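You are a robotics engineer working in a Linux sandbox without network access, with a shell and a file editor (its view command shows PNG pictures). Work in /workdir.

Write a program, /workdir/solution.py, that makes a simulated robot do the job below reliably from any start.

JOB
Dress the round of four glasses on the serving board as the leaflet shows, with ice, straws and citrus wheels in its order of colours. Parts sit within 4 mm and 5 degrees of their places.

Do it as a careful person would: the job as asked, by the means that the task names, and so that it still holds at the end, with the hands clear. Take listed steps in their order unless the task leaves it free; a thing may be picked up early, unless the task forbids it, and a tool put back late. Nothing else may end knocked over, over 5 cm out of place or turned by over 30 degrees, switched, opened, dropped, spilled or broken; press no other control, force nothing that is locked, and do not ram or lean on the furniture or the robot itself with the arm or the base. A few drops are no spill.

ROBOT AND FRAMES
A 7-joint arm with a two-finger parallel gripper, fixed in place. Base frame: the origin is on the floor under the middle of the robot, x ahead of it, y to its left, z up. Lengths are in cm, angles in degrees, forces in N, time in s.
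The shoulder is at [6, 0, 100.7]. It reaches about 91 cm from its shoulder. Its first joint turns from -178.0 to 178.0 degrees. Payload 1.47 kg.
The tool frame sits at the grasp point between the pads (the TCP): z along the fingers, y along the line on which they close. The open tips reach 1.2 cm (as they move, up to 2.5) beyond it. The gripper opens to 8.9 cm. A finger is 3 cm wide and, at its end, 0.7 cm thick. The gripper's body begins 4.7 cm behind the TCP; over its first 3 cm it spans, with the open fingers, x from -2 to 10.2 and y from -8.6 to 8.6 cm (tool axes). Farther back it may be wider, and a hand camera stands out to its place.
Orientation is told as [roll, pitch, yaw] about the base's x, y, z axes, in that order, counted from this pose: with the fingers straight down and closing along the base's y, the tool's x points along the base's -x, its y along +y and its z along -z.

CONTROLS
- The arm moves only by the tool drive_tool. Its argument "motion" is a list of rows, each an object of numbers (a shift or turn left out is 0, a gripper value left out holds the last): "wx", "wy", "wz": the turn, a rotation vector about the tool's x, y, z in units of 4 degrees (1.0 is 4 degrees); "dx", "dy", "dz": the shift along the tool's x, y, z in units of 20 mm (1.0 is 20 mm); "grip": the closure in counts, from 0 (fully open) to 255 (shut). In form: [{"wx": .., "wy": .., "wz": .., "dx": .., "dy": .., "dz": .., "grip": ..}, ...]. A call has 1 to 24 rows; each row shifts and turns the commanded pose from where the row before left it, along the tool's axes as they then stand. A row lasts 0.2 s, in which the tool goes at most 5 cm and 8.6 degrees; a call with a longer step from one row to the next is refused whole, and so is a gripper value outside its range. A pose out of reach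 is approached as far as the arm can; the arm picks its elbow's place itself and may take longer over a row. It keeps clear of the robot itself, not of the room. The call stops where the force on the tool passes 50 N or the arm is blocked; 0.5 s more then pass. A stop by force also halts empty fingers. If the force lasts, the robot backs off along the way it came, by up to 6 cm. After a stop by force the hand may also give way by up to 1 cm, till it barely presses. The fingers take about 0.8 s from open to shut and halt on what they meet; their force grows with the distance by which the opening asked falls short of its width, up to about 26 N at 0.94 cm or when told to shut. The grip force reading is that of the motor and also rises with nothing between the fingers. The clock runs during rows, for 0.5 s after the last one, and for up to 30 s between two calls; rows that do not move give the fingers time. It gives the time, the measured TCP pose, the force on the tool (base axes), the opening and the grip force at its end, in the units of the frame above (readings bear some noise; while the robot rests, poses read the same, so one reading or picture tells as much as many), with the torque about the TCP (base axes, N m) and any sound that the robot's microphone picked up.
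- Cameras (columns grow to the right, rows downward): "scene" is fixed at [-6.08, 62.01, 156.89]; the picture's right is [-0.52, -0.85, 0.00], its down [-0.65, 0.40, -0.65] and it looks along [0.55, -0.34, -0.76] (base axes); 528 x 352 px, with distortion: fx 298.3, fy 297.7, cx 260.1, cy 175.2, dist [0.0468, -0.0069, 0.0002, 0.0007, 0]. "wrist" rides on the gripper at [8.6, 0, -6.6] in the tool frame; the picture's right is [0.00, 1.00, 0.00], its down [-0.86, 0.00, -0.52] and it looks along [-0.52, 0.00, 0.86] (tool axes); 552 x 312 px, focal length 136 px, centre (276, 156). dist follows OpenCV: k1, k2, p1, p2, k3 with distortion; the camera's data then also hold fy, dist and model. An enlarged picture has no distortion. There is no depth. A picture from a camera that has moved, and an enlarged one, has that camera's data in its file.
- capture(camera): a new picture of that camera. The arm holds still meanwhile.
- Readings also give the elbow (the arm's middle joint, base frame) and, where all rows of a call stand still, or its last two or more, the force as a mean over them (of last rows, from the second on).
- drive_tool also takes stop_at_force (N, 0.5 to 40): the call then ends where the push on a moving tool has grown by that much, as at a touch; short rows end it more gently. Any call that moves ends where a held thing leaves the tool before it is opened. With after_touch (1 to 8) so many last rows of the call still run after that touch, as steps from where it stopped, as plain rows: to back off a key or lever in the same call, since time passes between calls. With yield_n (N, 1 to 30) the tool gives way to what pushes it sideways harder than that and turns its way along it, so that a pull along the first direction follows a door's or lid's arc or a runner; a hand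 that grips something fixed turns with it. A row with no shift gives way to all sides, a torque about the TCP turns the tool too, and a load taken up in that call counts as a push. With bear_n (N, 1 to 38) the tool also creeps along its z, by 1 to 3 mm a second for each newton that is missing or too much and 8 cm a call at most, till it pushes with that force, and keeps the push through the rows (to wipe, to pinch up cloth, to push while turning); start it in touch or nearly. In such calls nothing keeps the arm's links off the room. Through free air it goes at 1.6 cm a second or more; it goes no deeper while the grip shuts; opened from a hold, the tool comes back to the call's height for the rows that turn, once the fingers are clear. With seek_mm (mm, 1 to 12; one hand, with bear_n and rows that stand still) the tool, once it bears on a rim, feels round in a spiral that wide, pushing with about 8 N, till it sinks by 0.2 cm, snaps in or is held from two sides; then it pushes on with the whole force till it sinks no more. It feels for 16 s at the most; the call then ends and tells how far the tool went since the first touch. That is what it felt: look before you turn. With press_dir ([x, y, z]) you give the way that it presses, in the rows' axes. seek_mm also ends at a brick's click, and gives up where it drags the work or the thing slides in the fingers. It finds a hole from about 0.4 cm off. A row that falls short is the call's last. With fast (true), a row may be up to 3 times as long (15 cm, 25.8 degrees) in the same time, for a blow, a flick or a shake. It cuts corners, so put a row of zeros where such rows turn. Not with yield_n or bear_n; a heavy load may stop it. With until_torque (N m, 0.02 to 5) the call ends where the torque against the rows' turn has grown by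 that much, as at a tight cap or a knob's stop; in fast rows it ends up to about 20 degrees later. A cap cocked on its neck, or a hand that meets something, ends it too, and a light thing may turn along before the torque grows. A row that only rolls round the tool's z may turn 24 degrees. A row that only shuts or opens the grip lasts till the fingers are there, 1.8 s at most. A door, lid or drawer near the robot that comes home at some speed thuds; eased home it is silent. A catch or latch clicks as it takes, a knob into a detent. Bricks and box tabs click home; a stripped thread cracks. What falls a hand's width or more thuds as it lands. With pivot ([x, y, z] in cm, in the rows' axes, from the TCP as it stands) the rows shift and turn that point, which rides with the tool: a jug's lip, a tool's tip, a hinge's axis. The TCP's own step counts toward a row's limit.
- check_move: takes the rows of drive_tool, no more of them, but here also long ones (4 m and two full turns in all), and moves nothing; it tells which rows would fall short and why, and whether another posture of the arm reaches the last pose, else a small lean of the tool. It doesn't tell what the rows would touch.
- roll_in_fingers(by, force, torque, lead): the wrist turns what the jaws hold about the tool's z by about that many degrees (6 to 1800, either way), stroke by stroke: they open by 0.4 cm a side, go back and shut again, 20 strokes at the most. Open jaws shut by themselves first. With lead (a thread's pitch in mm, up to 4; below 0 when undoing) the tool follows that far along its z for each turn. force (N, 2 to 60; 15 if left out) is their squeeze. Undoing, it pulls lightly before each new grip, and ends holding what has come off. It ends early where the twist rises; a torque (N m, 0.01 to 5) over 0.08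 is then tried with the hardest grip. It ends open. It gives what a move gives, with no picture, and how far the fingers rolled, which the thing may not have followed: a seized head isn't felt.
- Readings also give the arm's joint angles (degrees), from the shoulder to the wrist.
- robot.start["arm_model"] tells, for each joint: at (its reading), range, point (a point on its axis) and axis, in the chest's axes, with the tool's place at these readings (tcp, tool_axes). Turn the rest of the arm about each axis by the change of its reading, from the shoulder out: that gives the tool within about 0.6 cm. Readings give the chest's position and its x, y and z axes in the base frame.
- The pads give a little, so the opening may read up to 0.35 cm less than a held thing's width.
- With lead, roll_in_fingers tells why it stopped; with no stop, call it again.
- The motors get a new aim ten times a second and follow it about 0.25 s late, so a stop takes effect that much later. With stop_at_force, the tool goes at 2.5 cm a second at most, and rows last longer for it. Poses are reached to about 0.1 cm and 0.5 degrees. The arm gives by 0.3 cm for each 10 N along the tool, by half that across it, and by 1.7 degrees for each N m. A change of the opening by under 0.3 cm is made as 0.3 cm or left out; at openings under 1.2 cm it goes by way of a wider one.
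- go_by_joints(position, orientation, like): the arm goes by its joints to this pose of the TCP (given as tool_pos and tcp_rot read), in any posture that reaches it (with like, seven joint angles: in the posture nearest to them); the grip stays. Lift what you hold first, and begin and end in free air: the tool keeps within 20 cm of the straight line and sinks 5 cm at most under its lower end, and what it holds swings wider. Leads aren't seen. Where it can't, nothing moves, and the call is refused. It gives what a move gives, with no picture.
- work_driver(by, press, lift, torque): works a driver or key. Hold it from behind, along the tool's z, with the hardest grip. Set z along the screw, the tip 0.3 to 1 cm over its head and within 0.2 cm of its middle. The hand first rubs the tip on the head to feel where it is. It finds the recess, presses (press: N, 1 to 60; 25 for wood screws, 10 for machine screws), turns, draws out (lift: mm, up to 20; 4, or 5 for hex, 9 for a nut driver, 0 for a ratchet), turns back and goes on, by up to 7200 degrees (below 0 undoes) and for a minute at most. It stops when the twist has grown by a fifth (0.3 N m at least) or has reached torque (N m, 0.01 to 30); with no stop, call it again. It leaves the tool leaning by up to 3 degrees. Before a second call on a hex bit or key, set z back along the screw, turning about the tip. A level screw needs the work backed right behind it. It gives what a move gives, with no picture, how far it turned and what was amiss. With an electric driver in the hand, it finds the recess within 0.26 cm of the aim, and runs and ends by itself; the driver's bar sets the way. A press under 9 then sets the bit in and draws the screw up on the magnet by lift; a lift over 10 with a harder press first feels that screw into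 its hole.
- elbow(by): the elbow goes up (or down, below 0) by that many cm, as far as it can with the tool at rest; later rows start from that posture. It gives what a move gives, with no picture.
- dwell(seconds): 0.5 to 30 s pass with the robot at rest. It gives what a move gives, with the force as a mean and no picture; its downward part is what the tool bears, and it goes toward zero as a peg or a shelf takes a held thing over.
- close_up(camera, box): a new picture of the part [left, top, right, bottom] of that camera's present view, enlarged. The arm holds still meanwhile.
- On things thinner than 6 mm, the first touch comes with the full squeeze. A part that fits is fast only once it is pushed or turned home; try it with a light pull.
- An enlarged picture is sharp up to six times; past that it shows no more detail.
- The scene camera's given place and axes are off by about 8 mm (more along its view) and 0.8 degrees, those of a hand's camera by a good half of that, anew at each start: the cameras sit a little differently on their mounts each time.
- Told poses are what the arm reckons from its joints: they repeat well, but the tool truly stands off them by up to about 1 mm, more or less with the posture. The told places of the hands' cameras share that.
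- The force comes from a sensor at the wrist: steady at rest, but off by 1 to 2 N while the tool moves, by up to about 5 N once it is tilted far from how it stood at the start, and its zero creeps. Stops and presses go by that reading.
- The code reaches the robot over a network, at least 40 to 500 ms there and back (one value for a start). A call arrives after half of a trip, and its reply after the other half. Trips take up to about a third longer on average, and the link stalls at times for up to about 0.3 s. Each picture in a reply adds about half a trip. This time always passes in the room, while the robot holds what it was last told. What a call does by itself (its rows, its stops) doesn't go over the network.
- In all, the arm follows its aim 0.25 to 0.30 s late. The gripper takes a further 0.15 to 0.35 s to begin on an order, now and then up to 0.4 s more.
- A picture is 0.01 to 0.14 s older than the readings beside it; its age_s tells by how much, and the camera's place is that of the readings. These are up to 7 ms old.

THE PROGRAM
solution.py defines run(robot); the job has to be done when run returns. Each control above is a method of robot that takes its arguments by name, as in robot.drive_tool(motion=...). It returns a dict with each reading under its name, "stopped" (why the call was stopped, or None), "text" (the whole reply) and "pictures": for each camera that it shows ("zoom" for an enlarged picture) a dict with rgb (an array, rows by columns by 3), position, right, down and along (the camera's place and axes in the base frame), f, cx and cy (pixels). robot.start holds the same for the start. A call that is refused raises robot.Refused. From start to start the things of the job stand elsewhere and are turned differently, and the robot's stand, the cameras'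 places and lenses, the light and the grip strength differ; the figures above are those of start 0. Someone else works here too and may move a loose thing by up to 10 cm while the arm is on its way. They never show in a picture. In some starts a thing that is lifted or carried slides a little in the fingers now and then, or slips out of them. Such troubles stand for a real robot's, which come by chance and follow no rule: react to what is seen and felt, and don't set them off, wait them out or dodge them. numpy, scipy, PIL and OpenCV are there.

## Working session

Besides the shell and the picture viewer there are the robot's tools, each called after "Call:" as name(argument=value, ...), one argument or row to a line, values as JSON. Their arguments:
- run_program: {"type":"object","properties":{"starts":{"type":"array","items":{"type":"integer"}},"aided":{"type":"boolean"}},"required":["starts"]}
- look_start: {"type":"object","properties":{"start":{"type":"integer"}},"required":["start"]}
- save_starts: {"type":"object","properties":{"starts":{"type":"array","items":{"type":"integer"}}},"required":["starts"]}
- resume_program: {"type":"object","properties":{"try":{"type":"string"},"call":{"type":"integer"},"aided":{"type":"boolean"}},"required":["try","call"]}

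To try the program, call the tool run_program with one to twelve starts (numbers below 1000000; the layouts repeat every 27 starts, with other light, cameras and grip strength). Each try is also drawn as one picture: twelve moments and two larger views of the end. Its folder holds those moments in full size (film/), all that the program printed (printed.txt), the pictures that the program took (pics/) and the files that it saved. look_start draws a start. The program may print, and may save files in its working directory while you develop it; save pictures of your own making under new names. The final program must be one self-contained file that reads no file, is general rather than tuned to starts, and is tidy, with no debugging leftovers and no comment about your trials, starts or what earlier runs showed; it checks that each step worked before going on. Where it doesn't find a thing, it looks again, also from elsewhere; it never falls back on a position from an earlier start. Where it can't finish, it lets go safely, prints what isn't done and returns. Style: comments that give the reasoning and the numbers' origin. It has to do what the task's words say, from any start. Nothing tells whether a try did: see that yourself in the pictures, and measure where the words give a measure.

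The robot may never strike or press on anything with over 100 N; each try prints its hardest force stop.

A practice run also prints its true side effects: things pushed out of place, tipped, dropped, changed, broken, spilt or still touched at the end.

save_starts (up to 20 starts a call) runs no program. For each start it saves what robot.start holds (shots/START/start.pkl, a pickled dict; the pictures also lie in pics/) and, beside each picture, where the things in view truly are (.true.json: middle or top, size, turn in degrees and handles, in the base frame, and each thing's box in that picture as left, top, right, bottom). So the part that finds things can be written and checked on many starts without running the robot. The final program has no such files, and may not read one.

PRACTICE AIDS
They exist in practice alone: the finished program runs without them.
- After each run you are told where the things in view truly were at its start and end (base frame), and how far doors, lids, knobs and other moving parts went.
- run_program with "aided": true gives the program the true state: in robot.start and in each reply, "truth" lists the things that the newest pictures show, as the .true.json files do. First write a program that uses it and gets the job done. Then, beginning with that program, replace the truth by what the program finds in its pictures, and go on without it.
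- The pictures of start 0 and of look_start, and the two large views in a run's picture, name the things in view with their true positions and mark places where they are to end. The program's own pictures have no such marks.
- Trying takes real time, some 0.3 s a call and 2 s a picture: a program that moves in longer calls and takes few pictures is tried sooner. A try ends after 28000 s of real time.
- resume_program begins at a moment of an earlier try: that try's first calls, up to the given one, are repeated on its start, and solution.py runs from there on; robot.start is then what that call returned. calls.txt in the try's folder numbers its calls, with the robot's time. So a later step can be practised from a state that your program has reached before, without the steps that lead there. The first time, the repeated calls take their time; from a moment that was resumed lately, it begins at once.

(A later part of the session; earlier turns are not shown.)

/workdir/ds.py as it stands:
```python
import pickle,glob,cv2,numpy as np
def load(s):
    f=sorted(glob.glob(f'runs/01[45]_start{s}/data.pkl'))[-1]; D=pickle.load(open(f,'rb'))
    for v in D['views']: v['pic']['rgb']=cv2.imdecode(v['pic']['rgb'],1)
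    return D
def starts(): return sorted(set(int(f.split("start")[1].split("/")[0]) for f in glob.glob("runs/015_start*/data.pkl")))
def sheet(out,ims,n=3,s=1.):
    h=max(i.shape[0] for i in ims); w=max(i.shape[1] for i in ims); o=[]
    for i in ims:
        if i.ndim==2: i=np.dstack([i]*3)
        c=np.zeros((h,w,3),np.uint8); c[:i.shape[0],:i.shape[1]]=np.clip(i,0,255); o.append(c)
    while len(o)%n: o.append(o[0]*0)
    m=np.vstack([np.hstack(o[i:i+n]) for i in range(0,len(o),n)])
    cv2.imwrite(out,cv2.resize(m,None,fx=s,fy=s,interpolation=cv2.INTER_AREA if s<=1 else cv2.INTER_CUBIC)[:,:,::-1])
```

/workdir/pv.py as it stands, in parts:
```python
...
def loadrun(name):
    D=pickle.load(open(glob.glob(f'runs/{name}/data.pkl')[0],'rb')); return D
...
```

Call:
run_program(
  starts=[0,1,2,4,5,6],
  aided=true,
)

```text
start 0: the program ran to its end; ended at 1084 s after 637 calls; force stops 0; side effects: none; picture: runs/029_start0/film.png
truly, at the start (base frame, cm): serving board middle [47.2, 31.5, 75.1], turned -46.0 degrees; collins glass middle [12.3, 45.2, 81.1], turned -6.0 degrees; long ice block middle [15.9, 52.8, 79.0], turned 130.0 degrees; cocktail straw middle [72.7, 6.3, 84.3], turned 130.0 degrees; lime wheel middle [71.2, 14.3, 78.4], turned -50.0 degrees; collins glass middle [41.9, 67.3, 80.7], turned -169.0 degrees; long ice block middle [52.8, 8.1, 78.4], turned -148.0 degrees; cocktail straw middle [63.5, -1.4, 84.3], turned 130.0 degrees; orange wheel middle [60.5, 5.2, 78.4], turned -50.0 degrees; collins glass middle [52.7, 47.3, 80.7], turned 20.0 degrees; long ice block middle [27.3, 27.0, 78.4], turned -151.0 degrees; cocktail straw middle [77.3, 10.2, 84.3], turned 130.0 degrees; collins glass middle [29.2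, 53.9, 81.3], turned 107.0 degrees; long ice block middle [60.8, 29.9, 78.4], turned 140.0 degrees; cocktail straw middle [68.1, 2.4, 84.3], turned 130.0 degrees; lemon wheel middle [65.9, 9.7, 78.4], turned -50.0 degrees
truly, at the end (base frame, cm): serving board middle [47.2, 31.5, 75.1], turned -46.0 degrees; collins glass middle [38.4, 40.7, 81.9], turned -67.0 degrees; long ice block middle [50.2, 28.3, 80.8], turned 43.0 degrees; cocktail straw middle [39.8, 41.8, 85.9], turned -175.0 degrees; lime wheel middle [40.3, 38.8, 88.1], turned 133.0 degrees; collins glass middle [56.2, 22.2, 81.9], turned 85.0 degrees; long ice block middle [44.3, 34.6, 80.8], turned 134.0 degrees; cocktail straw middle [45.8, 36.1, 85.9], turned 175.0 degrees; orange wheel middle [46.2, 33.0, 88.1], turned 134.0 degrees; collins glass middle [50.3, 28.5, 81.9], turned -101.0 degrees; long ice block middle [38.3, 40.5, 80.8], turned 134.0 degrees; cocktail straw middle [51.5, 29.8, 85.9], turned 155.0 degrees; collins glass middle [44.3, 34.8, 81.9], turned 45.0 degrees; long ice block middle [56.1, 22.1, 80.8], turned 45.0 degrees; cocktail straw middle [57.4, 23.4, 85.9], turned 175.0 degrees; lemon wheel middle [58.0, 20.4, 88.1], turned 134.0 degrees
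The round is dressed.
calls 637 pics 169 clock 1083 real 963

start 1: the program ran to its end; ended at 766 s after 559 calls; force stops 0; side effects: none; picture: runs/029_start1/film.png
truly, at the start (base frame, cm): serving board middle [67.5, -3.6, 75.1], turned 95.0 degrees; collins glass middle [77.3, 19.7, 81.0], turned -146.0 degrees; long ice block middle [55.4, 12.5, 78.4], turned 80.0 degrees; cocktail straw middle [57.9, -35.9, 84.3], turned 86.0 degrees; lime wheel middle [62.3, -29.2, 78.4], turned -94.0 degrees; collins glass middle [57.9, 33.3, 81.3], turned 90.0 degrees; long ice block middle [42.7, -4.8, 78.4], turned 15.0 degrees; cocktail straw middle [45.9, -35.0, 84.3], turned 86.0 degrees; orange wheel middle [48.4, -28.2, 78.4], turned -94.0 degrees; collins glass middle [65.8, 21.7, 81.3], turned -21.0 degrees; long ice block middle [43.8, -21.2, 78.4], turned 117.0 degrees; cocktail straw middle [63.8, -36.3, 84.3], turned 86.0 degrees; collins glass middle [81.0, 32.6, 80.7], turned -75.0 degrees; long ice block middle [57.1, -8.8, 78.4], turned -102.0 degrees; cocktail straw middle [51.9, -35.5, 84.3], turned 86.0 degrees; lemon wheel middle [55.4, -28.7, 78.4], turned -94.0 degrees
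truly, at the end (base frame, cm): serving board middle [67.5, -3.6, 75.1], turned 95.0 degrees; collins glass middle [67.1, 0.8, 81.9], turned -66.0 degrees; long ice block middle [67.1, 0.8, 80.8], turned -174.0 degrees; cocktail straw middle [66.5, -16.3, 85.9], turned 117.0 degrees; lime wheel middle [68.3, -13.5, 88.1], turned -86.0 degrees; collins glass middle [68.4, -16.1, 81.9], turned 4.0 degrees; long ice block middle [68.4, -16.1, 80.8], turned 96.0 degrees; cocktail straw middle [66.0, -8.2, 85.9], turned 137.0 degrees; orange wheel middle [67.8, -5.4, 88.1], turned -85.0 degrees; collins glass middle [67.9, -7.9, 81.9], turned 88.0 degrees; long ice block middle [68.0, -7.9, 80.8], turned -176.0 degrees; cocktail straw middle [65.2, 0.5, 85.9], turned 113.0 degrees; collins glass middle [66.4, 9.0, 81.9], turned -175.0 degrees; long ice block middle [66.5, 8.9, 80.8], turned 4.0 degrees; cocktail straw middle [64.5, 9.0, 85.9], turned 140.0 degrees; lemon wheel middle [66.2, 11.7, 88.1], turned -86.0 degrees
The round is dressed.
calls 558 pics 147 clock 766 real 700

start 2: the program ran to its end; ended at 1171 s after 762 calls; force stops 0; side effects: none; picture: runs/029_start2/film.png
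truly, at the start (base frame, cm): serving board middle [50.0, -7.5, 75.1], turned -90.0 degrees; collins glass middle [62.1, 37.9, 81.0], turned -44.0 degrees; long ice block middle [60.1, -10.5, 78.4], turned 148.0 degrees; cocktail straw middle [50.0, -38.0, 84.3], turned 91.0 degrees; lime wheel middle [53.9, -31.0, 78.4], turned -89.0 degrees; collins glass middle [28.4, 12.8, 80.7], turned 94.0 degrees; long ice block middle [42.0, 4.7, 78.4], turned 104.0 degrees; cocktail straw middle [38.0, -38.2, 84.3], turned 91.0 degrees; orange wheel middle [39.9, -31.2, 78.4], turned -89.0 degrees; collins glass middle [38.0, 29.4, 81.3], turned -79.0 degrees; long ice block middle [41.0, -20.9, 78.4], turned 72.0 degrees; cocktail straw middle [56.0, -38.0, 84.3], turned 91.0 degrees; collins glass middle [61.3, 22.7, 81.3], turned -57.0 degrees; long ice block middle [46.0, -44.7, 78.4], turned 167.0 degrees; cocktail straw middle [44.0, -38.1, 84.3], turned 91.0 degrees; lemon wheel middle [46.9, -31.1, 78.4], turned -89.0 degrees
truly, at the end (base frame, cm): serving board middle [50.0, -7.5, 75.1], turned -90.0 degrees; collins glass middle [49.9, -20.3, 81.9], turned -145.0 degrees; long ice block middle [49.9, -11.8, 80.8], turned 91.0 degrees; cocktail straw middle [52.0, 5.3, 85.9], turned 144.0 degrees; lime wheel middle [50.1, 2.8, 88.1], turned 89.0 degrees; collins glass middle [50.1, 5.4, 81.9], turned -27.0 degrees; long ice block middle [50.0, 5.3, 80.8], turned 180.0 degrees; cocktail straw middle [52.1, -3.3, 85.9], turned 144.0 degrees; orange wheel middle [50.2, -5.7, 88.1], turned 91.0 degrees; collins glass middle [50.1, -3.1, 81.9], turned 86.0 degrees; long ice block middle [49.9, -3.2, 80.8], turned -90.0 degrees; cocktail straw middle [51.9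, -11.8, 85.9], turned 119.0 degrees; collins glass middle [50.0, -11.8, 81.9], turned 147.0 degrees; long ice block middle [49.4, -20.3, 80.8], turned 88.0 degrees; cocktail straw middle [51.8, -20.3, 85.9], turned -36.0 degrees; lemon wheel middle [49.9, -22.9, 88.1], turned 90.0 degrees
The round is dressed.
calls 761 pics 187 clock 1171 real 1081

start 4: the program ran to its end; ended at 870 s after 503 calls; force stops 0; side effects: none; picture: runs/029_start4/film.png
truly, at the start (base frame, cm): serving board middle [43.2, 40.8, 75.1], turned -42.0 degrees; collins glass middle [12.2, 41.3, 80.7], turned 58.0 degrees; long ice block middle [51.6, 45.3, 78.4], turned 140.0 degrees; cocktail straw middle [65.7, 15.3, 84.3], turned 134.0 degrees; lime wheel middle [63.6, 23.1, 78.4], turned -46.0 degrees; collins glass middle [8.2, 54.2, 81.3], turned -152.0 degrees; long ice block middle [58.9, 38.2, 78.4], turned -120.0 degrees; cocktail straw middle [57.1, 6.9, 84.3], turned 134.0 degrees; orange wheel middle [53.6, 13.3, 78.4], turned -46.0 degrees; collins glass middle [20.6, 55.1, 81.3], turned -91.0 degrees; long ice block middle [42.1, 57.4, 78.4], turned -136.0 degrees; cocktail straw middle [69.9, 19.5, 84.3], turned 134.0 degrees; collins glass middle [35.5, 65.8, 81.1], turned -6.0 degrees; long ice block middle [35.0, 19.5, 78.4], turned 6.0 degrees; cocktail straw middle [61.4, 11.1, 84.3], turned 134.0 degrees; lemon wheel middle [58.6, 18.2, 78.4], turned -46.0 degrees
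truly, at the end (base frame, cm): serving board middle [43.2, 40.8, 75.1], turned -42.0 degrees; collins glass middle [33.7, 49.4, 81.9], turned -134.0 degrees; long ice block middle [40.0, 43.4, 80.8], turned -132.0 degrees; cocktail straw middle [34.9, 50.7, 85.9], turned 165.0 degrees; lime wheel middle [35.6, 47.8, 88.1], turned 138.0 degrees; collins glass middle [40.1, 43.6, 81.9], turned 31.0 degrees; long ice block middle [46.3, 37.7, 80.8], turned -42.0 degrees; cocktail straw middle [41.3, 45.0, 85.9], turned 166.0 degrees; orange wheel middle [42.1, 41.9, 88.1], turned 139.0 degrees; collins glass middle [46.4, 37.9, 81.9], turned 107.0 degrees; long ice block middle [42.1, 57.4, 78.4], turned -136.0 degrees; cocktail straw middle [47.5, 39.3, 85.9], turned 156.0 degrees; collins glass middle [35.6, 66.2, 81.1], turned -8.0 degrees; long ice block middle [33.7, 49.2, 80.8], turned 136.0 degrees; cocktail straw middle [61.4, 11.1, 84.3], turned 134.0 degrees; lemon wheel middle [58.6, 18.2, 78.4], turned -46.0 degrees
Glass 4: the glass can't be seen in the fingers.
Glass 4: the glass can't be seen in the fingers.
Glass 4: the glass can't be seen in the fingers.
Glass 4: the glass can't be seen in the fingers.
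Glass 4: the glass can't be seen in the fingers.
Glass 4: the glass can't be seen in the fingers.
Glass 4: the glass can't be seen in the fingers.
Glass 4: the glass can't be seen in the fingers.
Glass 4: the glass can't be seen in the fingers.
Glass 4: the glass can't be seen in the fingers.
Not done: the glass of place 4.
Not done: the ice of place 4.
Not done: the straw of place 4.
Not done: the wheel of place 4.
calls 503 pics 133 clock 870 real 793

start 5: the program ran to its end; ended at 1186 s after 775 calls; force stops 0; side effects: none; picture: runs/029_start5/film.png
truly, at the start (base frame, cm): serving board middle [50.0, -12.5, 75.1], turned -90.0 degrees; collins glass middle [59.8, -4.5, 80.7], turned 102.0 degrees; long ice block middle [27.2, -22.8, 78.4], turned -149.0 degrees; cocktail straw middle [53.6, -45.1, 84.3], turned 82.0 degrees; lime wheel middle [58.5, -38.7, 78.4], turned -98.0 degrees; collins glass middle [33.0, 25.0, 81.3], turned -44.0 degrees; long ice block middle [42.1, -20.0, 78.4], turned 163.0 degrees; cocktail straw middle [41.7, -43.5, 84.3], turned 82.0 degrees; orange wheel middle [44.6, -36.8, 78.4], turned -98.0 degrees; collins glass middle [42.4, 25.9, 81.3], turned -53.0 degrees; long ice block middle [51.3, 11.5, 79.0], turned 20.0 degrees; cocktail straw middle [59.5, -45.9, 84.3], turned 82.0 degrees; collins glass middle [26.9, 14.6, 81.1], turned 42.0 degrees; long ice block middle [41.6, -1.2, 78.4], turned 6.0 degrees; cocktail straw middle [47.6, -44.3, 84.3], turned 82.0 degrees; lemon wheel middle [51.5, -37.8, 78.4], turned -98.0 degrees
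truly, at the end (base frame, cm): serving board middle [50.0, -12.5, 75.1], turned -90.0 degrees; collins glass middle [59.8, -4.5, 80.7], turned 102.0 degrees; long ice block middle [49.8, 0.3, 80.8], turned 179.0 degrees; cocktail straw middle [51.8, 0.2, 85.9], turned 128.0 degrees; lime wheel middle [50.0, -2.2, 88.1], turned 89.0 degrees; collins glass middle [45.4, -13.4, 78.9], turned -57.0 degrees; long ice block middle [43.4, -27.1, 75.4], turned -173.0 degrees; cocktail straw middle [41.7, -43.5, 84.3], turned 82.0 degrees; orange wheel middle [44.5, -36.9, 78.4], turned -97.0 degrees; collins glass middle [50.1, -25.2, 81.9], turned 116.0 degrees; long ice block middle [51.3, 11.5, 79.0], turned 20.0 degrees; cocktail straw middle [59.5, -45.9, 84.3], turned 82.0 degrees; collins glass middle [50.0, 0.4, 81.9], turned 148.0 degrees; long ice block middle [50.0, -25.3, 80.8], turned 90.0 degrees; cocktail straw middle [52.0, -25.3, 85.9], turned 144.0 degrees; lemon wheel middle [50.1, -27.8, 88.1], turned 90.0 degrees
Glass 3: the glass can't be seen in the fingers.
Glass 3: the glass can't be seen in the fingers.
Glass 3: the glass can't be seen in the fingers.
Glass 3: the glass can't be seen in the fingers.
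Glass 3: the glass can't be seen in the fingers.
Glass 3: the glass can't be seen in the fingers.
Glass 3: the glass can't be seen in the fingers.
Glass 3: the glass can't be seen in the fingers.
Glass 3: the glass can't be seen in the fingers.
Glass 3: the glass can't be seen in the fingers.
Glass 2: the glass is not where it was.
Glass 2: the glass is not where it was.
Glass 2: the glass is not where it was.
Glass 2: the glass is not where it was.
Glass 2: the glass is not where it was.
Glass 2: the glass is not where it was.
Glass 2: the glass is not where it was.
Glass 2: the glass is not where it was.
Glass 2: the glass is not where it was.
Glass 2: the glass is not where it was.
Glass 2: the glass is not where it was.
Glass 2: the glass is not where it was.
Glass 2: the glass is not where it was.
Glass 2: the glass is not where it was.
Glass 2: the glass is not where it was.
Glass 2: the glass is not where it was.
Glass 2: the glass is not where it was.
Glass 2: the glass is not where it was.
Glass 2: the glass is not where it was.
Glass 2: the glass is not where it was.
Glass 2: the glass is not where it was.
Glass 2: the glass is not where it was.
Glass 2: the glass is not where it was.
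Glass 2: the glass is not where it was.
Glass 2: the glass is not where it was.
Glass 2: the glass is not where it was.
Glass 2: the glass is not where it was.
Glass 2: the glass is not where it was.
Glass 2: the glass is not where it was.
Glass 2: the glass is not where it was.
Not done: the glass of place 3.
Not done: the ice of place 2.
Not done: the ice of place 3.
Not done: the straw of place 2.
Not done: the straw of place 3.
Not done: the wheel of place 2.
calls 775 pics 253 clock 1186 real 1299

start 6: the program ran to its end; ended at 792 s after 541 calls; force stops 0; side effects: none; picture: runs/029_start6/film.png
truly, at the start (base frame, cm): serving board middle [47.4, -8.3, 75.1], turned -86.0 degrees; collins glass middle [36.4, 30.9, 81.3], turned -59.0 degrees; long ice block middle [50.2, 15.9, 79.0], turned -44.0 degrees; cocktail straw middle [52.2, -42.9, 84.3], turned 82.0 degrees; lime wheel middle [57.2, -36.5, 78.4], turned -98.0 degrees; collins glass middle [46.5, 28.7, 81.3], turned -138.0 degrees; long ice block middle [59.0, -12.1, 78.4], turned 84.0 degrees; cocktail straw middle [40.3, -41.2, 84.3], turned 82.0 degrees; orange wheel middle [43.3, -34.5, 78.4], turned -98.0 degrees; collins glass middle [60.3, 6.5, 80.7], turned -167.0 degrees; long ice block middle [33.4, -34.2, 78.4], turned 15.0 degrees; cocktail straw middle [58.1, -43.7, 84.3], turned 82.0 degrees; collins glass middle [59.0, 17.3, 81.3], turned 168.0 degrees; long ice block middle [27.4, 15.3, 75.4], turned -109.0 degrees; cocktail straw middle [46.3, -42.0, 84.3], turned 82.0 degrees; lemon wheel middle [50.2, -35.5, 78.4], turned -98.0 degrees
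truly, at the end (base frame, cm): serving board middle [47.4, -8.3, 75.1], turned -86.0 degrees; collins glass middle [46.6, 4.5, 81.9], turned -130.0 degrees; long ice block middle [47.1, -4.2, 80.8], turned -177.0 degrees; cocktail straw middle [48.4, 4.7, 85.9], turned 132.0 degrees; lime wheel middle [46.9, 2.1, 88.1], turned 94.0 degrees; collins glass middle [47.3, -4.0, 81.9], turned 46.0 degrees; long ice block middle [47.8, -12.6, 80.8], turned -176.0 degrees; cocktail straw middle [49.0, -3.9, 85.9], turned 131.0 degrees; orange wheel middle [47.5, -6.5, 88.1], turned 93.0 degrees; collins glass middle [47.8, -12.6, 81.9], turned 152.0 degrees; long ice block middle [46.6, 4.3, 80.8], turned -175.0 degrees; cocktail straw middle [49.7, -12.4, 85.9], turned 131.0 degrees; collins glass middle [48.4, -21.1, 81.9], turned 113.0 degrees; long ice block middle [48.4, -21.2, 80.8], turned 4.0 degrees; cocktail straw middle [50.4, -21.0, 85.9], turned 131.0 degrees; lemon wheel middle [48.6, -23.6, 88.1], turned 95.0 degrees
The round is dressed.
calls 540 pics 146 clock 792 real 729
```

```bash
cd /workdir; grep -n -A40 "== glass 3" runs/029_start4/log.txt | cut -c1-200 | head -70
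```

```text
47:[121 p41 217s] == glass 3
48-[125 p43 223s]    fit glass measure [43, 44] sup 0.97 0.88 mv -0.03 -0.18 -0.03 rot -7.8 8.8 -0.0 err 0.04 0.18 0.02 tilt 11.8/11
49-[125 p43 223s]  choose glass polar 66 73 86 -7 19 cost 0.00
50-[128 p44 228s]    fit glass pick [45] sup 0.98 mv -0.04 0.00 -0.00 rot 0.0 -0.0 0.0 err -0.02 0.19 0.02 tilt 11.8/11
51-[132 p44 239s]  picked w 5.49 F 27.5
52-[135 p44 245s]  carried polar 35 57 92 -77 30
53-[136 p45 245s]    fit glass regard [46] sup 0.10 mv -0.05 -0.06 -0.15 rot 0.0 0.1 -0.0 err -1.09 0.17 2.44 tilt 0.6/2
54-[136 p45 245s] TROUBLE in regard the glass can't be seen in the fingers
55-[138 p45 250s]  carried polar 35 57 92 -77 30
56-[139 p46 250s]    fit glass regard [47] sup 0.12 mv -0.22 0.27 -1.28 rot 0.0 -0.8 0.0 err -1.10 0.41 1.25 tilt 0.9/2
57-[139 p46 250s] TROUBLE in regard the glass can't be seen in the fingers
58-[141 p46 256s]  carried polar 35 57 92 -77 30
59-[142 p47 256s]    fit glass regard [48] sup 0.14 mv -0.36 0.04 -1.01 rot 0.0 -6.6 -0.0 err -0.61 0.17 1.71 tilt 6.7/2
60-[142 p47 256s] TROUBLE in regard the glass can't be seen in the fingers
61-[144 p47 261s]  carried polar 35 57 92 -77 30
62-[145 p48 261s]    fit glass regard [49] sup 0.07 mv -0.01 -0.02 0.01 rot -0.0 4.2 -0.0 err -1.50 0.17 2.66 tilt 4.1/2
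63-[145 p48 261s] TROUBLE in regard the glass can't be seen in the fingers
64-[147 p48 266s]  carried polar 35 57 92 -77 30
65-[148 p49 266s]    fit glass regard [50] sup 0.08 mv 0.22 -0.22 0.31 rot 0.0 1.3 0.0 err -0.96 -0.09 2.94 tilt 1.2/2
66-[148 p49 266s] TROUBLE in regard the glass can't be seen in the fingers
67-[150 p49 271s]  carried polar 35 57 92 -77 30
68-[151 p50 271s]    fit glass regard [51] sup 0.06 mv -0.05 -0.03 -0.06 rot 0.0 3.0 0.0 err -1.40 0.14 2.70 tilt 2.9/2
69-[151 p50 271s] TROUBLE in regard the glass can't be seen in the fingers
70-[153 p50 276s]  carried polar 35 57 92 -77 30
71-[154 p51 276s]    fit glass regard [52] sup 0.09 mv -0.10 0.08 -0.14 rot 0.0 2.3 -0.0 err -1.34 0.23 2.47 tilt 2.2/2
72-[154 p51 276s] TROUBLE in regard the glass can't be seen in the fingers
73-[156 p51 281s]  carried polar 35 57 92 -77 30
74-[157 p52 281s]    fit glass regard [53] sup 0.07 mv -0.02 -0.21 -1.05 rot 0.0 -1.8 0.0 err -0.74 -0.08 1.60 tilt 1.9/2
75-[157 p52 281s] TROUBLE in regard the glass can't be seen in the fingers
76-[159 p52 287s]  carried polar 35 57 92 -77 30
77-[160 p53 287s]    fit glass regard [54] sup 0.12 mv -0.04 0.02 -0.76 rot 0.0 -2.6 0.0 err -0.67 0.20 1.87 tilt 2.7/2
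78-[160 p53 287s] TROUBLE in regard the glass can't be seen in the fingers
79-[162 p53 292s]  carried polar 35 57 92 -77 30
80-[163 p54 292s]    fit glass regard [55] sup 0.07 mv -0.05 -0.02 0.12 rot 0.0 1.3 0.0 err -1.17 0.18 2.73 tilt 1.2/2
81-[163 p54 292s] TROUBLE in regard the glass can't be seen in the fingers
82-[171 p54 311s] == ice 0
83-[175 p56 316s]    fit ice measure [56, 57] sup 0.90 0.98 mv -0.03 0.03 0.04 rot 0.0 -0.0 0.5 err 0.04 0.09 0.14 tilt 0.0/0 yaw 0.7
84-[175 p56 316s]  choose ice polar 34 35 84 -27 -10 cost 0.02
85-[179 p57 321s]    fit ice pick [58] sup 0.64 mv -0.04 -0.04 0.00 rot 0.0 -0.0 0.1 err -0.01 0.06 0.10 tilt 0.0/0 yaw 0.7
86-[183 p57 329s]  picked w 2.8 F 27.5
87-[186 p57 335s]  carried polar 61 57 102 77 -10
```

```bash
cd /workdir; grep -n -A50 "== glass 1" runs/029_start5/log.txt | cut -c1-200 | head -90
```

```text
24:[75 p27 120s] == glass 1
25-[79 p29 125s]    fit glass measure [29, 30] sup 1.00 0.98 mv -0.03 -0.16 0.37 rot 0.1 0.2 0.0 err -0.08 -0.04 0.05 tilt 0.3/0
26-[79 p29 125s]  choose glass polar 43 37 86 -88 30 cost 0.02
27-[82 p30 131s]    fit glass pick [31] sup 0.98 mv -0.02 -0.06 0.02 rot -0.0 0.0 -0.0 err 0.09 -0.08 0.08 tilt 0.0/0
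28-[86 p30 140s]  picked w 5.38 F 27.7
29-[89 p30 148s]  carried polar -11 44 92 71 30
30-[90 p31 148s]    fit glass regard [32] sup 0.97 mv 0.05 -0.10 0.02 rot 0.1 -0.2 0.0 err -0.02 -0.05 0.03 tilt 0.2/0
31-[91 p32 148s]    fit board board_stands [33] sup 0.44 mv 0.12 0.07 -0.00 rot 0.0 0.0 0.1 err -0.19 -0.02 -0.06 tilt 0.0/0 yaw 0.0
32-[94 p32 154s]  lower rest 0.10 F 0.2 0.5 -2.1 T -0.09 -0.05 -0.02
33-[100 p34 163s]    fit glass glass_is_right [34, 35] sup 1.00 1.00 mv -0.10 0.01 -0.04 rot 0.5 0.4 -0.0 err -0.09 -0.12 0.05 tilt 0.5/0
34-[100 p34 163s]  RIGHT glass 1 0.14 -0.07 0.06 yaw 0.1 tilt 0.0
35-[100 p34 163s] == glass 2
36-[104 p36 167s]    fit glass measure [36, 37] sup 1.00 1.00 mv -0.02 -0.03 0.37 rot 0.3 0.4 -0.0 err -0.02 -0.04 0.06 tilt 0.5/0
37-[104 p36 167s]  choose glass polar 35 44 86 55 25 cost 0.00
38-[107 p37 172s]    fit glass pick [38] sup 0.98 mv 0.03 0.06 0.01 rot 0.0 0.0 0.0 err -0.05 -0.02 0.07 tilt 0.0/0
39-[111 p37 181s]  picked w 5.5 F 0.2
40-[114 p37 189s]  carried polar -21 47 92 -69 25
41-[115 p38 189s]    fit glass regard [39] sup 0.18 mv 0.13 0.03 -1.46 rot -0.0 2.8 -0.0 err -0.89 -0.08 2.42 tilt 2.9/6
42-[115 p38 189s] TROUBLE in regard the glass can't be seen in the fingers
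43-[117 p38 193s]  carried polar -21 47 92 -69 25
44-[118 p39 193s]    fit glass regard [40] sup 0.19 mv 0.33 0.05 -3.24 rot 0.0 2.8 0.0 err -0.70 -0.01 0.65 tilt 2.9/6
45-[118 p39 193s] TROUBLE in regard the glass can't be seen in the fingers
46-[120 p39 198s]  carried polar -21 47 92 -69 25
47-[121 p40 198s]    fit glass regard [41] sup 0.07 mv 0.14 0.14 0.13 rot 0.0 1.3 0.0 err -0.67 0.10 4.02 tilt 1.4/6
48-[121 p40 198s] TROUBLE in regard the glass can't be seen in the fingers
49-[123 p40 202s]  carried polar -21 47 92 -69 25
50-[124 p41 202s]    fit glass regard [42] sup 0.10 mv 0.15 -0.06 0.23 rot -0.0 0.5 0.0 err -0.59 -0.07 4.18 tilt 0.7/6
51-[124 p41 202s] TROUBLE in regard the glass can't be seen in the fingers
52-[126 p41 207s]  carried polar -21 47 92 -69 25
53-[127 p42 207s]    fit glass regard [43] sup 0.09 mv 0.07 0.10 0.15 rot 0.0 0.2 0.0 err -0.53 0.00 4.13 tilt 0.2/6
54-[127 p42 207s] TROUBLE in regard the glass can't be seen in the fingers
55-[129 p42 212s]  carried polar -21 47 92 -69 25
56-[130 p43 212s]    fit glass regard [44] sup 0.11 mv 0.11 -0.00 0.13 rot 0.0 0.6 0.0 err -0.54 -0.04 4.14 tilt 0.6/6
57-[130 p43 212s] TROUBLE in regard the glass can't be seen in the fingers
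58-[132 p43 216s]  carried polar -21 47 92 -69 25
59-[133 p44 216s]    fit glass regard [45] sup 0.13 mv 0.19 -0.04 0.43 rot -0.0 0.8 -0.0 err -0.55 -0.17 4.38 tilt 0.8/6
60-[133 p44 216s] TROUBLE in regard the glass can't be seen in the fingers
61-[135 p44 221s]  carried polar -21 47 92 -69 25
62-[136 p45 221s]    fit glass regard [46] sup 0.12 mv 0.12 -0.03 0.24 rot -0.0 3.6 0.0 err -0.86 -0.16 4.24 tilt 3.6/6
63-[136 p45 221s] TROUBLE in regard the glass can't be seen in the fingers
64-[138 p45 225s]  carried polar -21 47 92 -69 25
65-[139 p46 225s]    fit glass regard [47] sup 0.15 mv -0.10 0.16 -1.40 rot 0.0 -5.9 -0.0 err -0.02 0.04 2.64 tilt 5.9/6
66-[139 p46 225s] TROUBLE in regard the glass can't be seen in the fingers
67-[141 p46 230s]  carried polar -21 47 92 -69 25
68-[142 p47 230s]    fit glass regard [48] sup 0.20 mv 0.13 0.00 -1.39 rot 0.0 -1.1 -0.0 err -0.34 -0.16 2.63 tilt 1.1/6
69-[142 p47 230s] TROUBLE in regard the glass can't be seen in the fingers
70-[150 p47 248s] == glass 3
71-[154 p49 252s]    fit glass measure [49, 50] sup 0.08 0.11 mv -0.10 -0.32 -0.55 rot -24.2 9.9 0.7 err 0.40 -3.60 4.82 tilt 25.8/0
72-[154 p49 252s]  ! search_round
73-[158 p51 256s]   leads ('glass', None) 0.43 0.39 | 0.14 0.13 0.12
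74-[162 p53 261s]    fit glass measure [53, 54] sup 0.98 1.00 mv 0.11 -0.07 0.37 rot 0.3 0.2 -0.0 err -0.10 -0.07 0.06 tilt 0.4/0
```

```bash
cd /workdir; grep -E "==|TROUBLE|WRONG|STOP|RIGHT" runs/029_start2/log.txt | cut -c1-160
```

```text
[57 p20 86s] == glass 0
[82 p27 123s]  RIGHT glass 0 -0.08 0.17 0.11 yaw 0.0 tilt 0.0
[82 p27 123s] == glass 1
[107 p34 162s]  RIGHT glass 1 -0.12 0.17 0.11 yaw 0.0 tilt 0.0
[107 p34 162s] == glass 2
[132 p41 203s]  RIGHT glass 2 0.03 0.05 0.10 yaw 0.0 tilt 0.0
[132 p41 203s] == glass 3
[157 p48 242s]  RIGHT glass 3 0.07 -0.03 0.09 yaw 0.0 tilt 0.0
[157 p48 242s] == ice 0
[184 p55 282s]  WRONG ice 0 0.32 0.05 0.09 yaw 1.7 tilt 0.0
[195 p57 299s]  RIGHT ice 0 -0.01 -0.04 0.11 yaw -0.1 tilt 0.0
[195 p57 299s] == ice 1
[222 p64 341s]  WRONG ice 1 -0.15 0.07 0.10 yaw 4.5 tilt 0.0
[233 p66 359s]  RIGHT ice 1 -0.02 -0.11 0.12 yaw 0.0 tilt 0.0
[233 p66 359s] == ice 2
[260 p73 396s]  WRONG ice 2 -0.36 0.06 0.13 yaw -7.4 tilt 0.0
[271 p75 414s]  RIGHT ice 2 -0.05 0.01 0.01 yaw 0.2 tilt 0.0
[271 p75 414s] == ice 3
[301 p82 457s]  WRONG ice 3 -0.41 -0.05 0.13 yaw -1.0 tilt 0.0
[312 p84 476s]  RIGHT ice 3 -0.08 0.02 0.17 yaw -0.3 tilt 0.0
[312 p84 476s] == straw 0
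[342 p91 524s]  WRONG straw 0 0.14 -0.39 -0.11 yaw 0.1 tilt 0.7
[375 p96 574s]  WRONG straw 0 0.26 -0.43 -0.12 yaw 0.1 tilt 1.0
[402 p101 614s]  RIGHT straw 0 0.30 -0.13 -0.10 yaw 0.0 tilt 0.7
[402 p101 614s] == straw 1
[434 p108 662s]  RIGHT straw 1 0.13 -0.05 0.03 yaw -0.0 tilt 0.0
[434 p108 662s] == straw 2
[466 p115 712s]  RIGHT straw 2 0.06 -0.12 -0.03 yaw 0.0 tilt 0.6
[466 p115 712s] == straw 3
[496 p122 757s]  WRONG straw 3 0.02 -0.31 0.03 yaw -0.0 tilt 0.1
[526 p127 805s]  WRONG straw 3 0.27 0.40 0.02 yaw 0.1 tilt 3.6
[561 p132 861s]  WRONG straw 3 -2.72 -1.51 -0.42 yaw 0.7 tilt 9.0
[591 p137 910s]  RIGHT straw 3 0.27 0.11 -0.57 yaw -0.0 tilt 1.6
[591 p137 910s] == wheel 0
[619 p144 954s]  RIGHT wheel 0 -0.08 -0.05 0.04 yaw -0.9 tilt 0.3
[619 p144 954s] == wheel 1
[646 p151 996s]  RIGHT wheel 1 -0.08 0.05 0.05 yaw 0.3 tilt 0.8
[646 p151 996s] == wheel 3
[672 p158 1035s]  RIGHT wheel 3 -0.09 -0.09 0.13 yaw 0.5 tilt 0.8
[676 p160 1042s]  RIGHT straw 0 0.07 -0.12 -0.07 yaw -0.0 tilt 0.1
[676 p160 1042s]  RIGHT wheel 0 -0.07 -0.06 0.05 yaw -1.0 tilt 0.4
[680 p162 1047s]  RIGHT straw 1 0.14 -0.05 0.00 yaw 0.0 tilt 0.1
[680 p162 1047s]  RIGHT wheel 1 -0.08 0.03 0.07 yaw 0.5 tilt 0.3
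[684 p164 1054s]  RIGHT straw 2 0.04 -0.05 -0.12 yaw 0.0 tilt 0.2
[688 p166 1059s]  WRONG straw 3 1.36 0.21 -0.10 yaw 0.1 tilt 5.1
[688 p166 1059s]  RIGHT wheel 3 -0.09 -0.09 0.15 yaw 0.5 tilt 0.8
[688 p166 1059s] == straw 3
[692 p168 1063s]  WRONG straw 3 1.38 0.16 0.03 yaw 0.1 tilt 5.0
[717 p173 1106s]  WRONG straw 3 -0.21 -1.62 -0.06 yaw -0.3 tilt 6.2
[743 p178 1150s]  RIGHT straw 3 -0.02 -0.09 -0.13 yaw 0.0 tilt 0.2
[747 p180 1155s]  RIGHT straw 0 0.08 -0.12 -0.07 yaw 0.0 tilt 0.2
[747 p180 1155s]  RIGHT wheel 0 -0.07 -0.03 0.03 yaw -0.8 tilt 0.0
[751 p182 1159s]  RIGHT straw 1 0.13 -0.01 -0.08 yaw 0.0 tilt 0.1
[751 p182 1159s]  RIGHT wheel 1 -0.08 0.06 0.05 yaw 0.5 tilt 1.1
[755 p184 1163s]  RIGHT straw 2 0.02 -0.07 -0.04 yaw -0.0 tilt 0.2
[759 p186 1168s]  RIGHT straw 3 0.00 -0.13 0.03 yaw -0.0 tilt 0.2
[759 p186 1168s]  RIGHT wheel 3 -0.10 -0.06 0.19 yaw 0.6 tilt 0.8
```

```bash
cd /workdir; python pv.py 029_start4 45 46 47 029_start5 38 39 41; python - <<'E'
from pv import *
for nm,a,b in (('029_start4',128,137),('029_start5',107,116)):
    D=loadrun(nm)
    for e in D['log']:
        if a<=e['n']<=b: print(e['n'],e['name'],e.get('clock'),e.get('tool_pos'),e.get('tcp_rot'),e.get('grip_width'),e.get('grasp_force'),e.get('contact_force'),e.get('ft_torque'))
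    for i in ((45,46,47) if '4' in nm else (38,39,40)):
        print(i,[(t['centre'],t['tilt'],t['yaw']) for t in D['views'][i]['truth'] if 'glass' in t['name']])
E
```

```text
128 close_up None None None None None None None
129 drive_tool 230.1 [36.61, 66.92, 91.28] [-3.9, 18.9, -121.6] 8.01 0.0 [0.5, -0.9, -0.5] [0.17, 0.05, 0.04]
130 drive_tool 234.1 [35.88, 65.97, 85.69] [-3.9, 18.9, -121.6] 8.01 0.0 [0.8, -0.9, -0.3] [0.15, 0.11, 0.05]
131 drive_tool 236.5 [35.87, 66.03, 85.78] [-3.7, 18.7, -121.8] 5.49 27.8 [0.1, -1.2, 1.8] [0.17, 0.02, 0.02]
132 drive_tool 238.6 [35.83, 65.99, 89.62] [-3.7, 18.6, -121.8] 5.49 27.5 [0.4, -0.7, -2.7] [0.14, 0.04, 0.02]
133 drive_tool 240.7 [34.68, 63.21, 105.62] [-3.7, 18.6, -121.8] 5.49 27.3 [0.1, -0.8, -2.3] [0.15, 0.0, 0.01]
134 go_by_joints 243.6 [52.27, 32.74, 105.56] [0.6, 29.9, 138.3] 5.49 27.3 [0.3, 0.6, -2.3] [-0.05, 0.0, -0.04]
135 drive_tool 245.3 [52.39, 32.85, 92.26] [-0.4, 29.8, 137.8] 5.49 27.5 [0.2, 1.0, -1.6] [-0.08, 0.04, -0.07]
136 close_up None None None None None None None
137 drive_tool 249.2 [52.27, 32.79, 98.17] [-0.3, 29.8, 137.9] 5.49 28.0 [0.5, 0.5, -2.3] [-0.05, 0.05, -0.07]
45 [([33.7, 49.4, 81.9], 0, -134.0), ([40.1, 43.6, 81.9], 0, 31.0), ([46.4, 37.9, 81.9], 0, 107.0), ([35.5, 65.8, 81.1], 11, -6.0)]
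46 [([33.7, 49.4, 81.9], 0, -134.0), ([40.1, 43.6, 81.9], 0, 31.0), ([46.4, 37.9, 81.9], 0, 107.0), ([53.4, 31.7, 85.0], 2, -107.0)]
47 [([33.7, 49.4, 81.9], 0, -134.0), ([40.1, 43.6, 81.9], 0, 31.0), ([46.4, 37.9, 81.9], 0, 107.0), ([53.3, 31.6, 84.9], 2, -107.0)]
107 close_up None None None None None None None
108 drive_tool 172.7 [42.3, 25.45, 91.67] [-0.1, 24.9, -89.8] 8.03 0.1 [-0.1, 0.4, 0.0] [-0.08, -0.01, 0.0]
109 drive_tool 176.4 [42.47, 25.51, 85.82] [0.1, 25.4, -89.8] 8.03 0.0 [-0.2, 0.5, -0.2] [-0.06, -0.02, 0.0]
110 drive_tool 179.3 [42.48, 25.54, 85.87] [0.0, 25.2, -89.8] 5.47 28.3 [-0.9, -0.9, 0.6] [-0.16, 0.02, -0.01]
111 drive_tool 181.2 [42.47, 25.56, 89.94] [0.1, 25.4, -89.8] 5.5 0.2 [-0.1, 0.4, -0.2] [-0.06, -0.01, 0.0]
112 drive_tool 183.0 [42.49, 25.53, 105.82] [0.0, 25.3, -89.8] 5.47 27.6 [0.1, 0.4, -2.2] [-0.06, 0.01, 0.01]
113 go_by_joints 187.2 [49.87, -16.52, 105.97] [0.1, 25.3, 90.2] 5.47 27.7 [0.1, 0.5, -2.3] [-0.1, 0.02, -0.01]
114 drive_tool 188.8 [49.87, -16.4, 91.78] [-0.2, 25.1, 90.2] 5.47 28.0 [0.2, 0.5, -2.0] [-0.06, 0.03, -0.01]
115 close_up None None None None None None None
116 drive_tool 192.3 [49.87, -16.43, 97.88] [-0.2, 25.1, 90.2] 5.47 27.6 [-0.1, 0.2, -2.3] [-0.03, 0.0, 0.01]
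38 [([59.8, -4.5, 80.7], 0, 102.0), ([49.8, -8.3, 81.9], 0, 61.0), ([42.4, 25.9, 81.3], 0, -53.0), ([49.8, 0.3, 81.9], 0, 154.0)]
39 [([59.8, -4.5, 80.7], 0, 102.0), ([45.4, -13.4, 78.9], 90, -57.0), ([50.0, -17.4, 83.4], 6, 125.0), ([50.0, 0.4, 81.9], 0, 148.0)]
40 [([59.8, -4.5, 80.7], 0, 102.0), ([45.4, -13.4, 78.9], 90, -57.0), ([49.9, -17.5, 83.5], 6, 125.0), ([50.0, 0.4, 81.9], 0, 148.0)]
```

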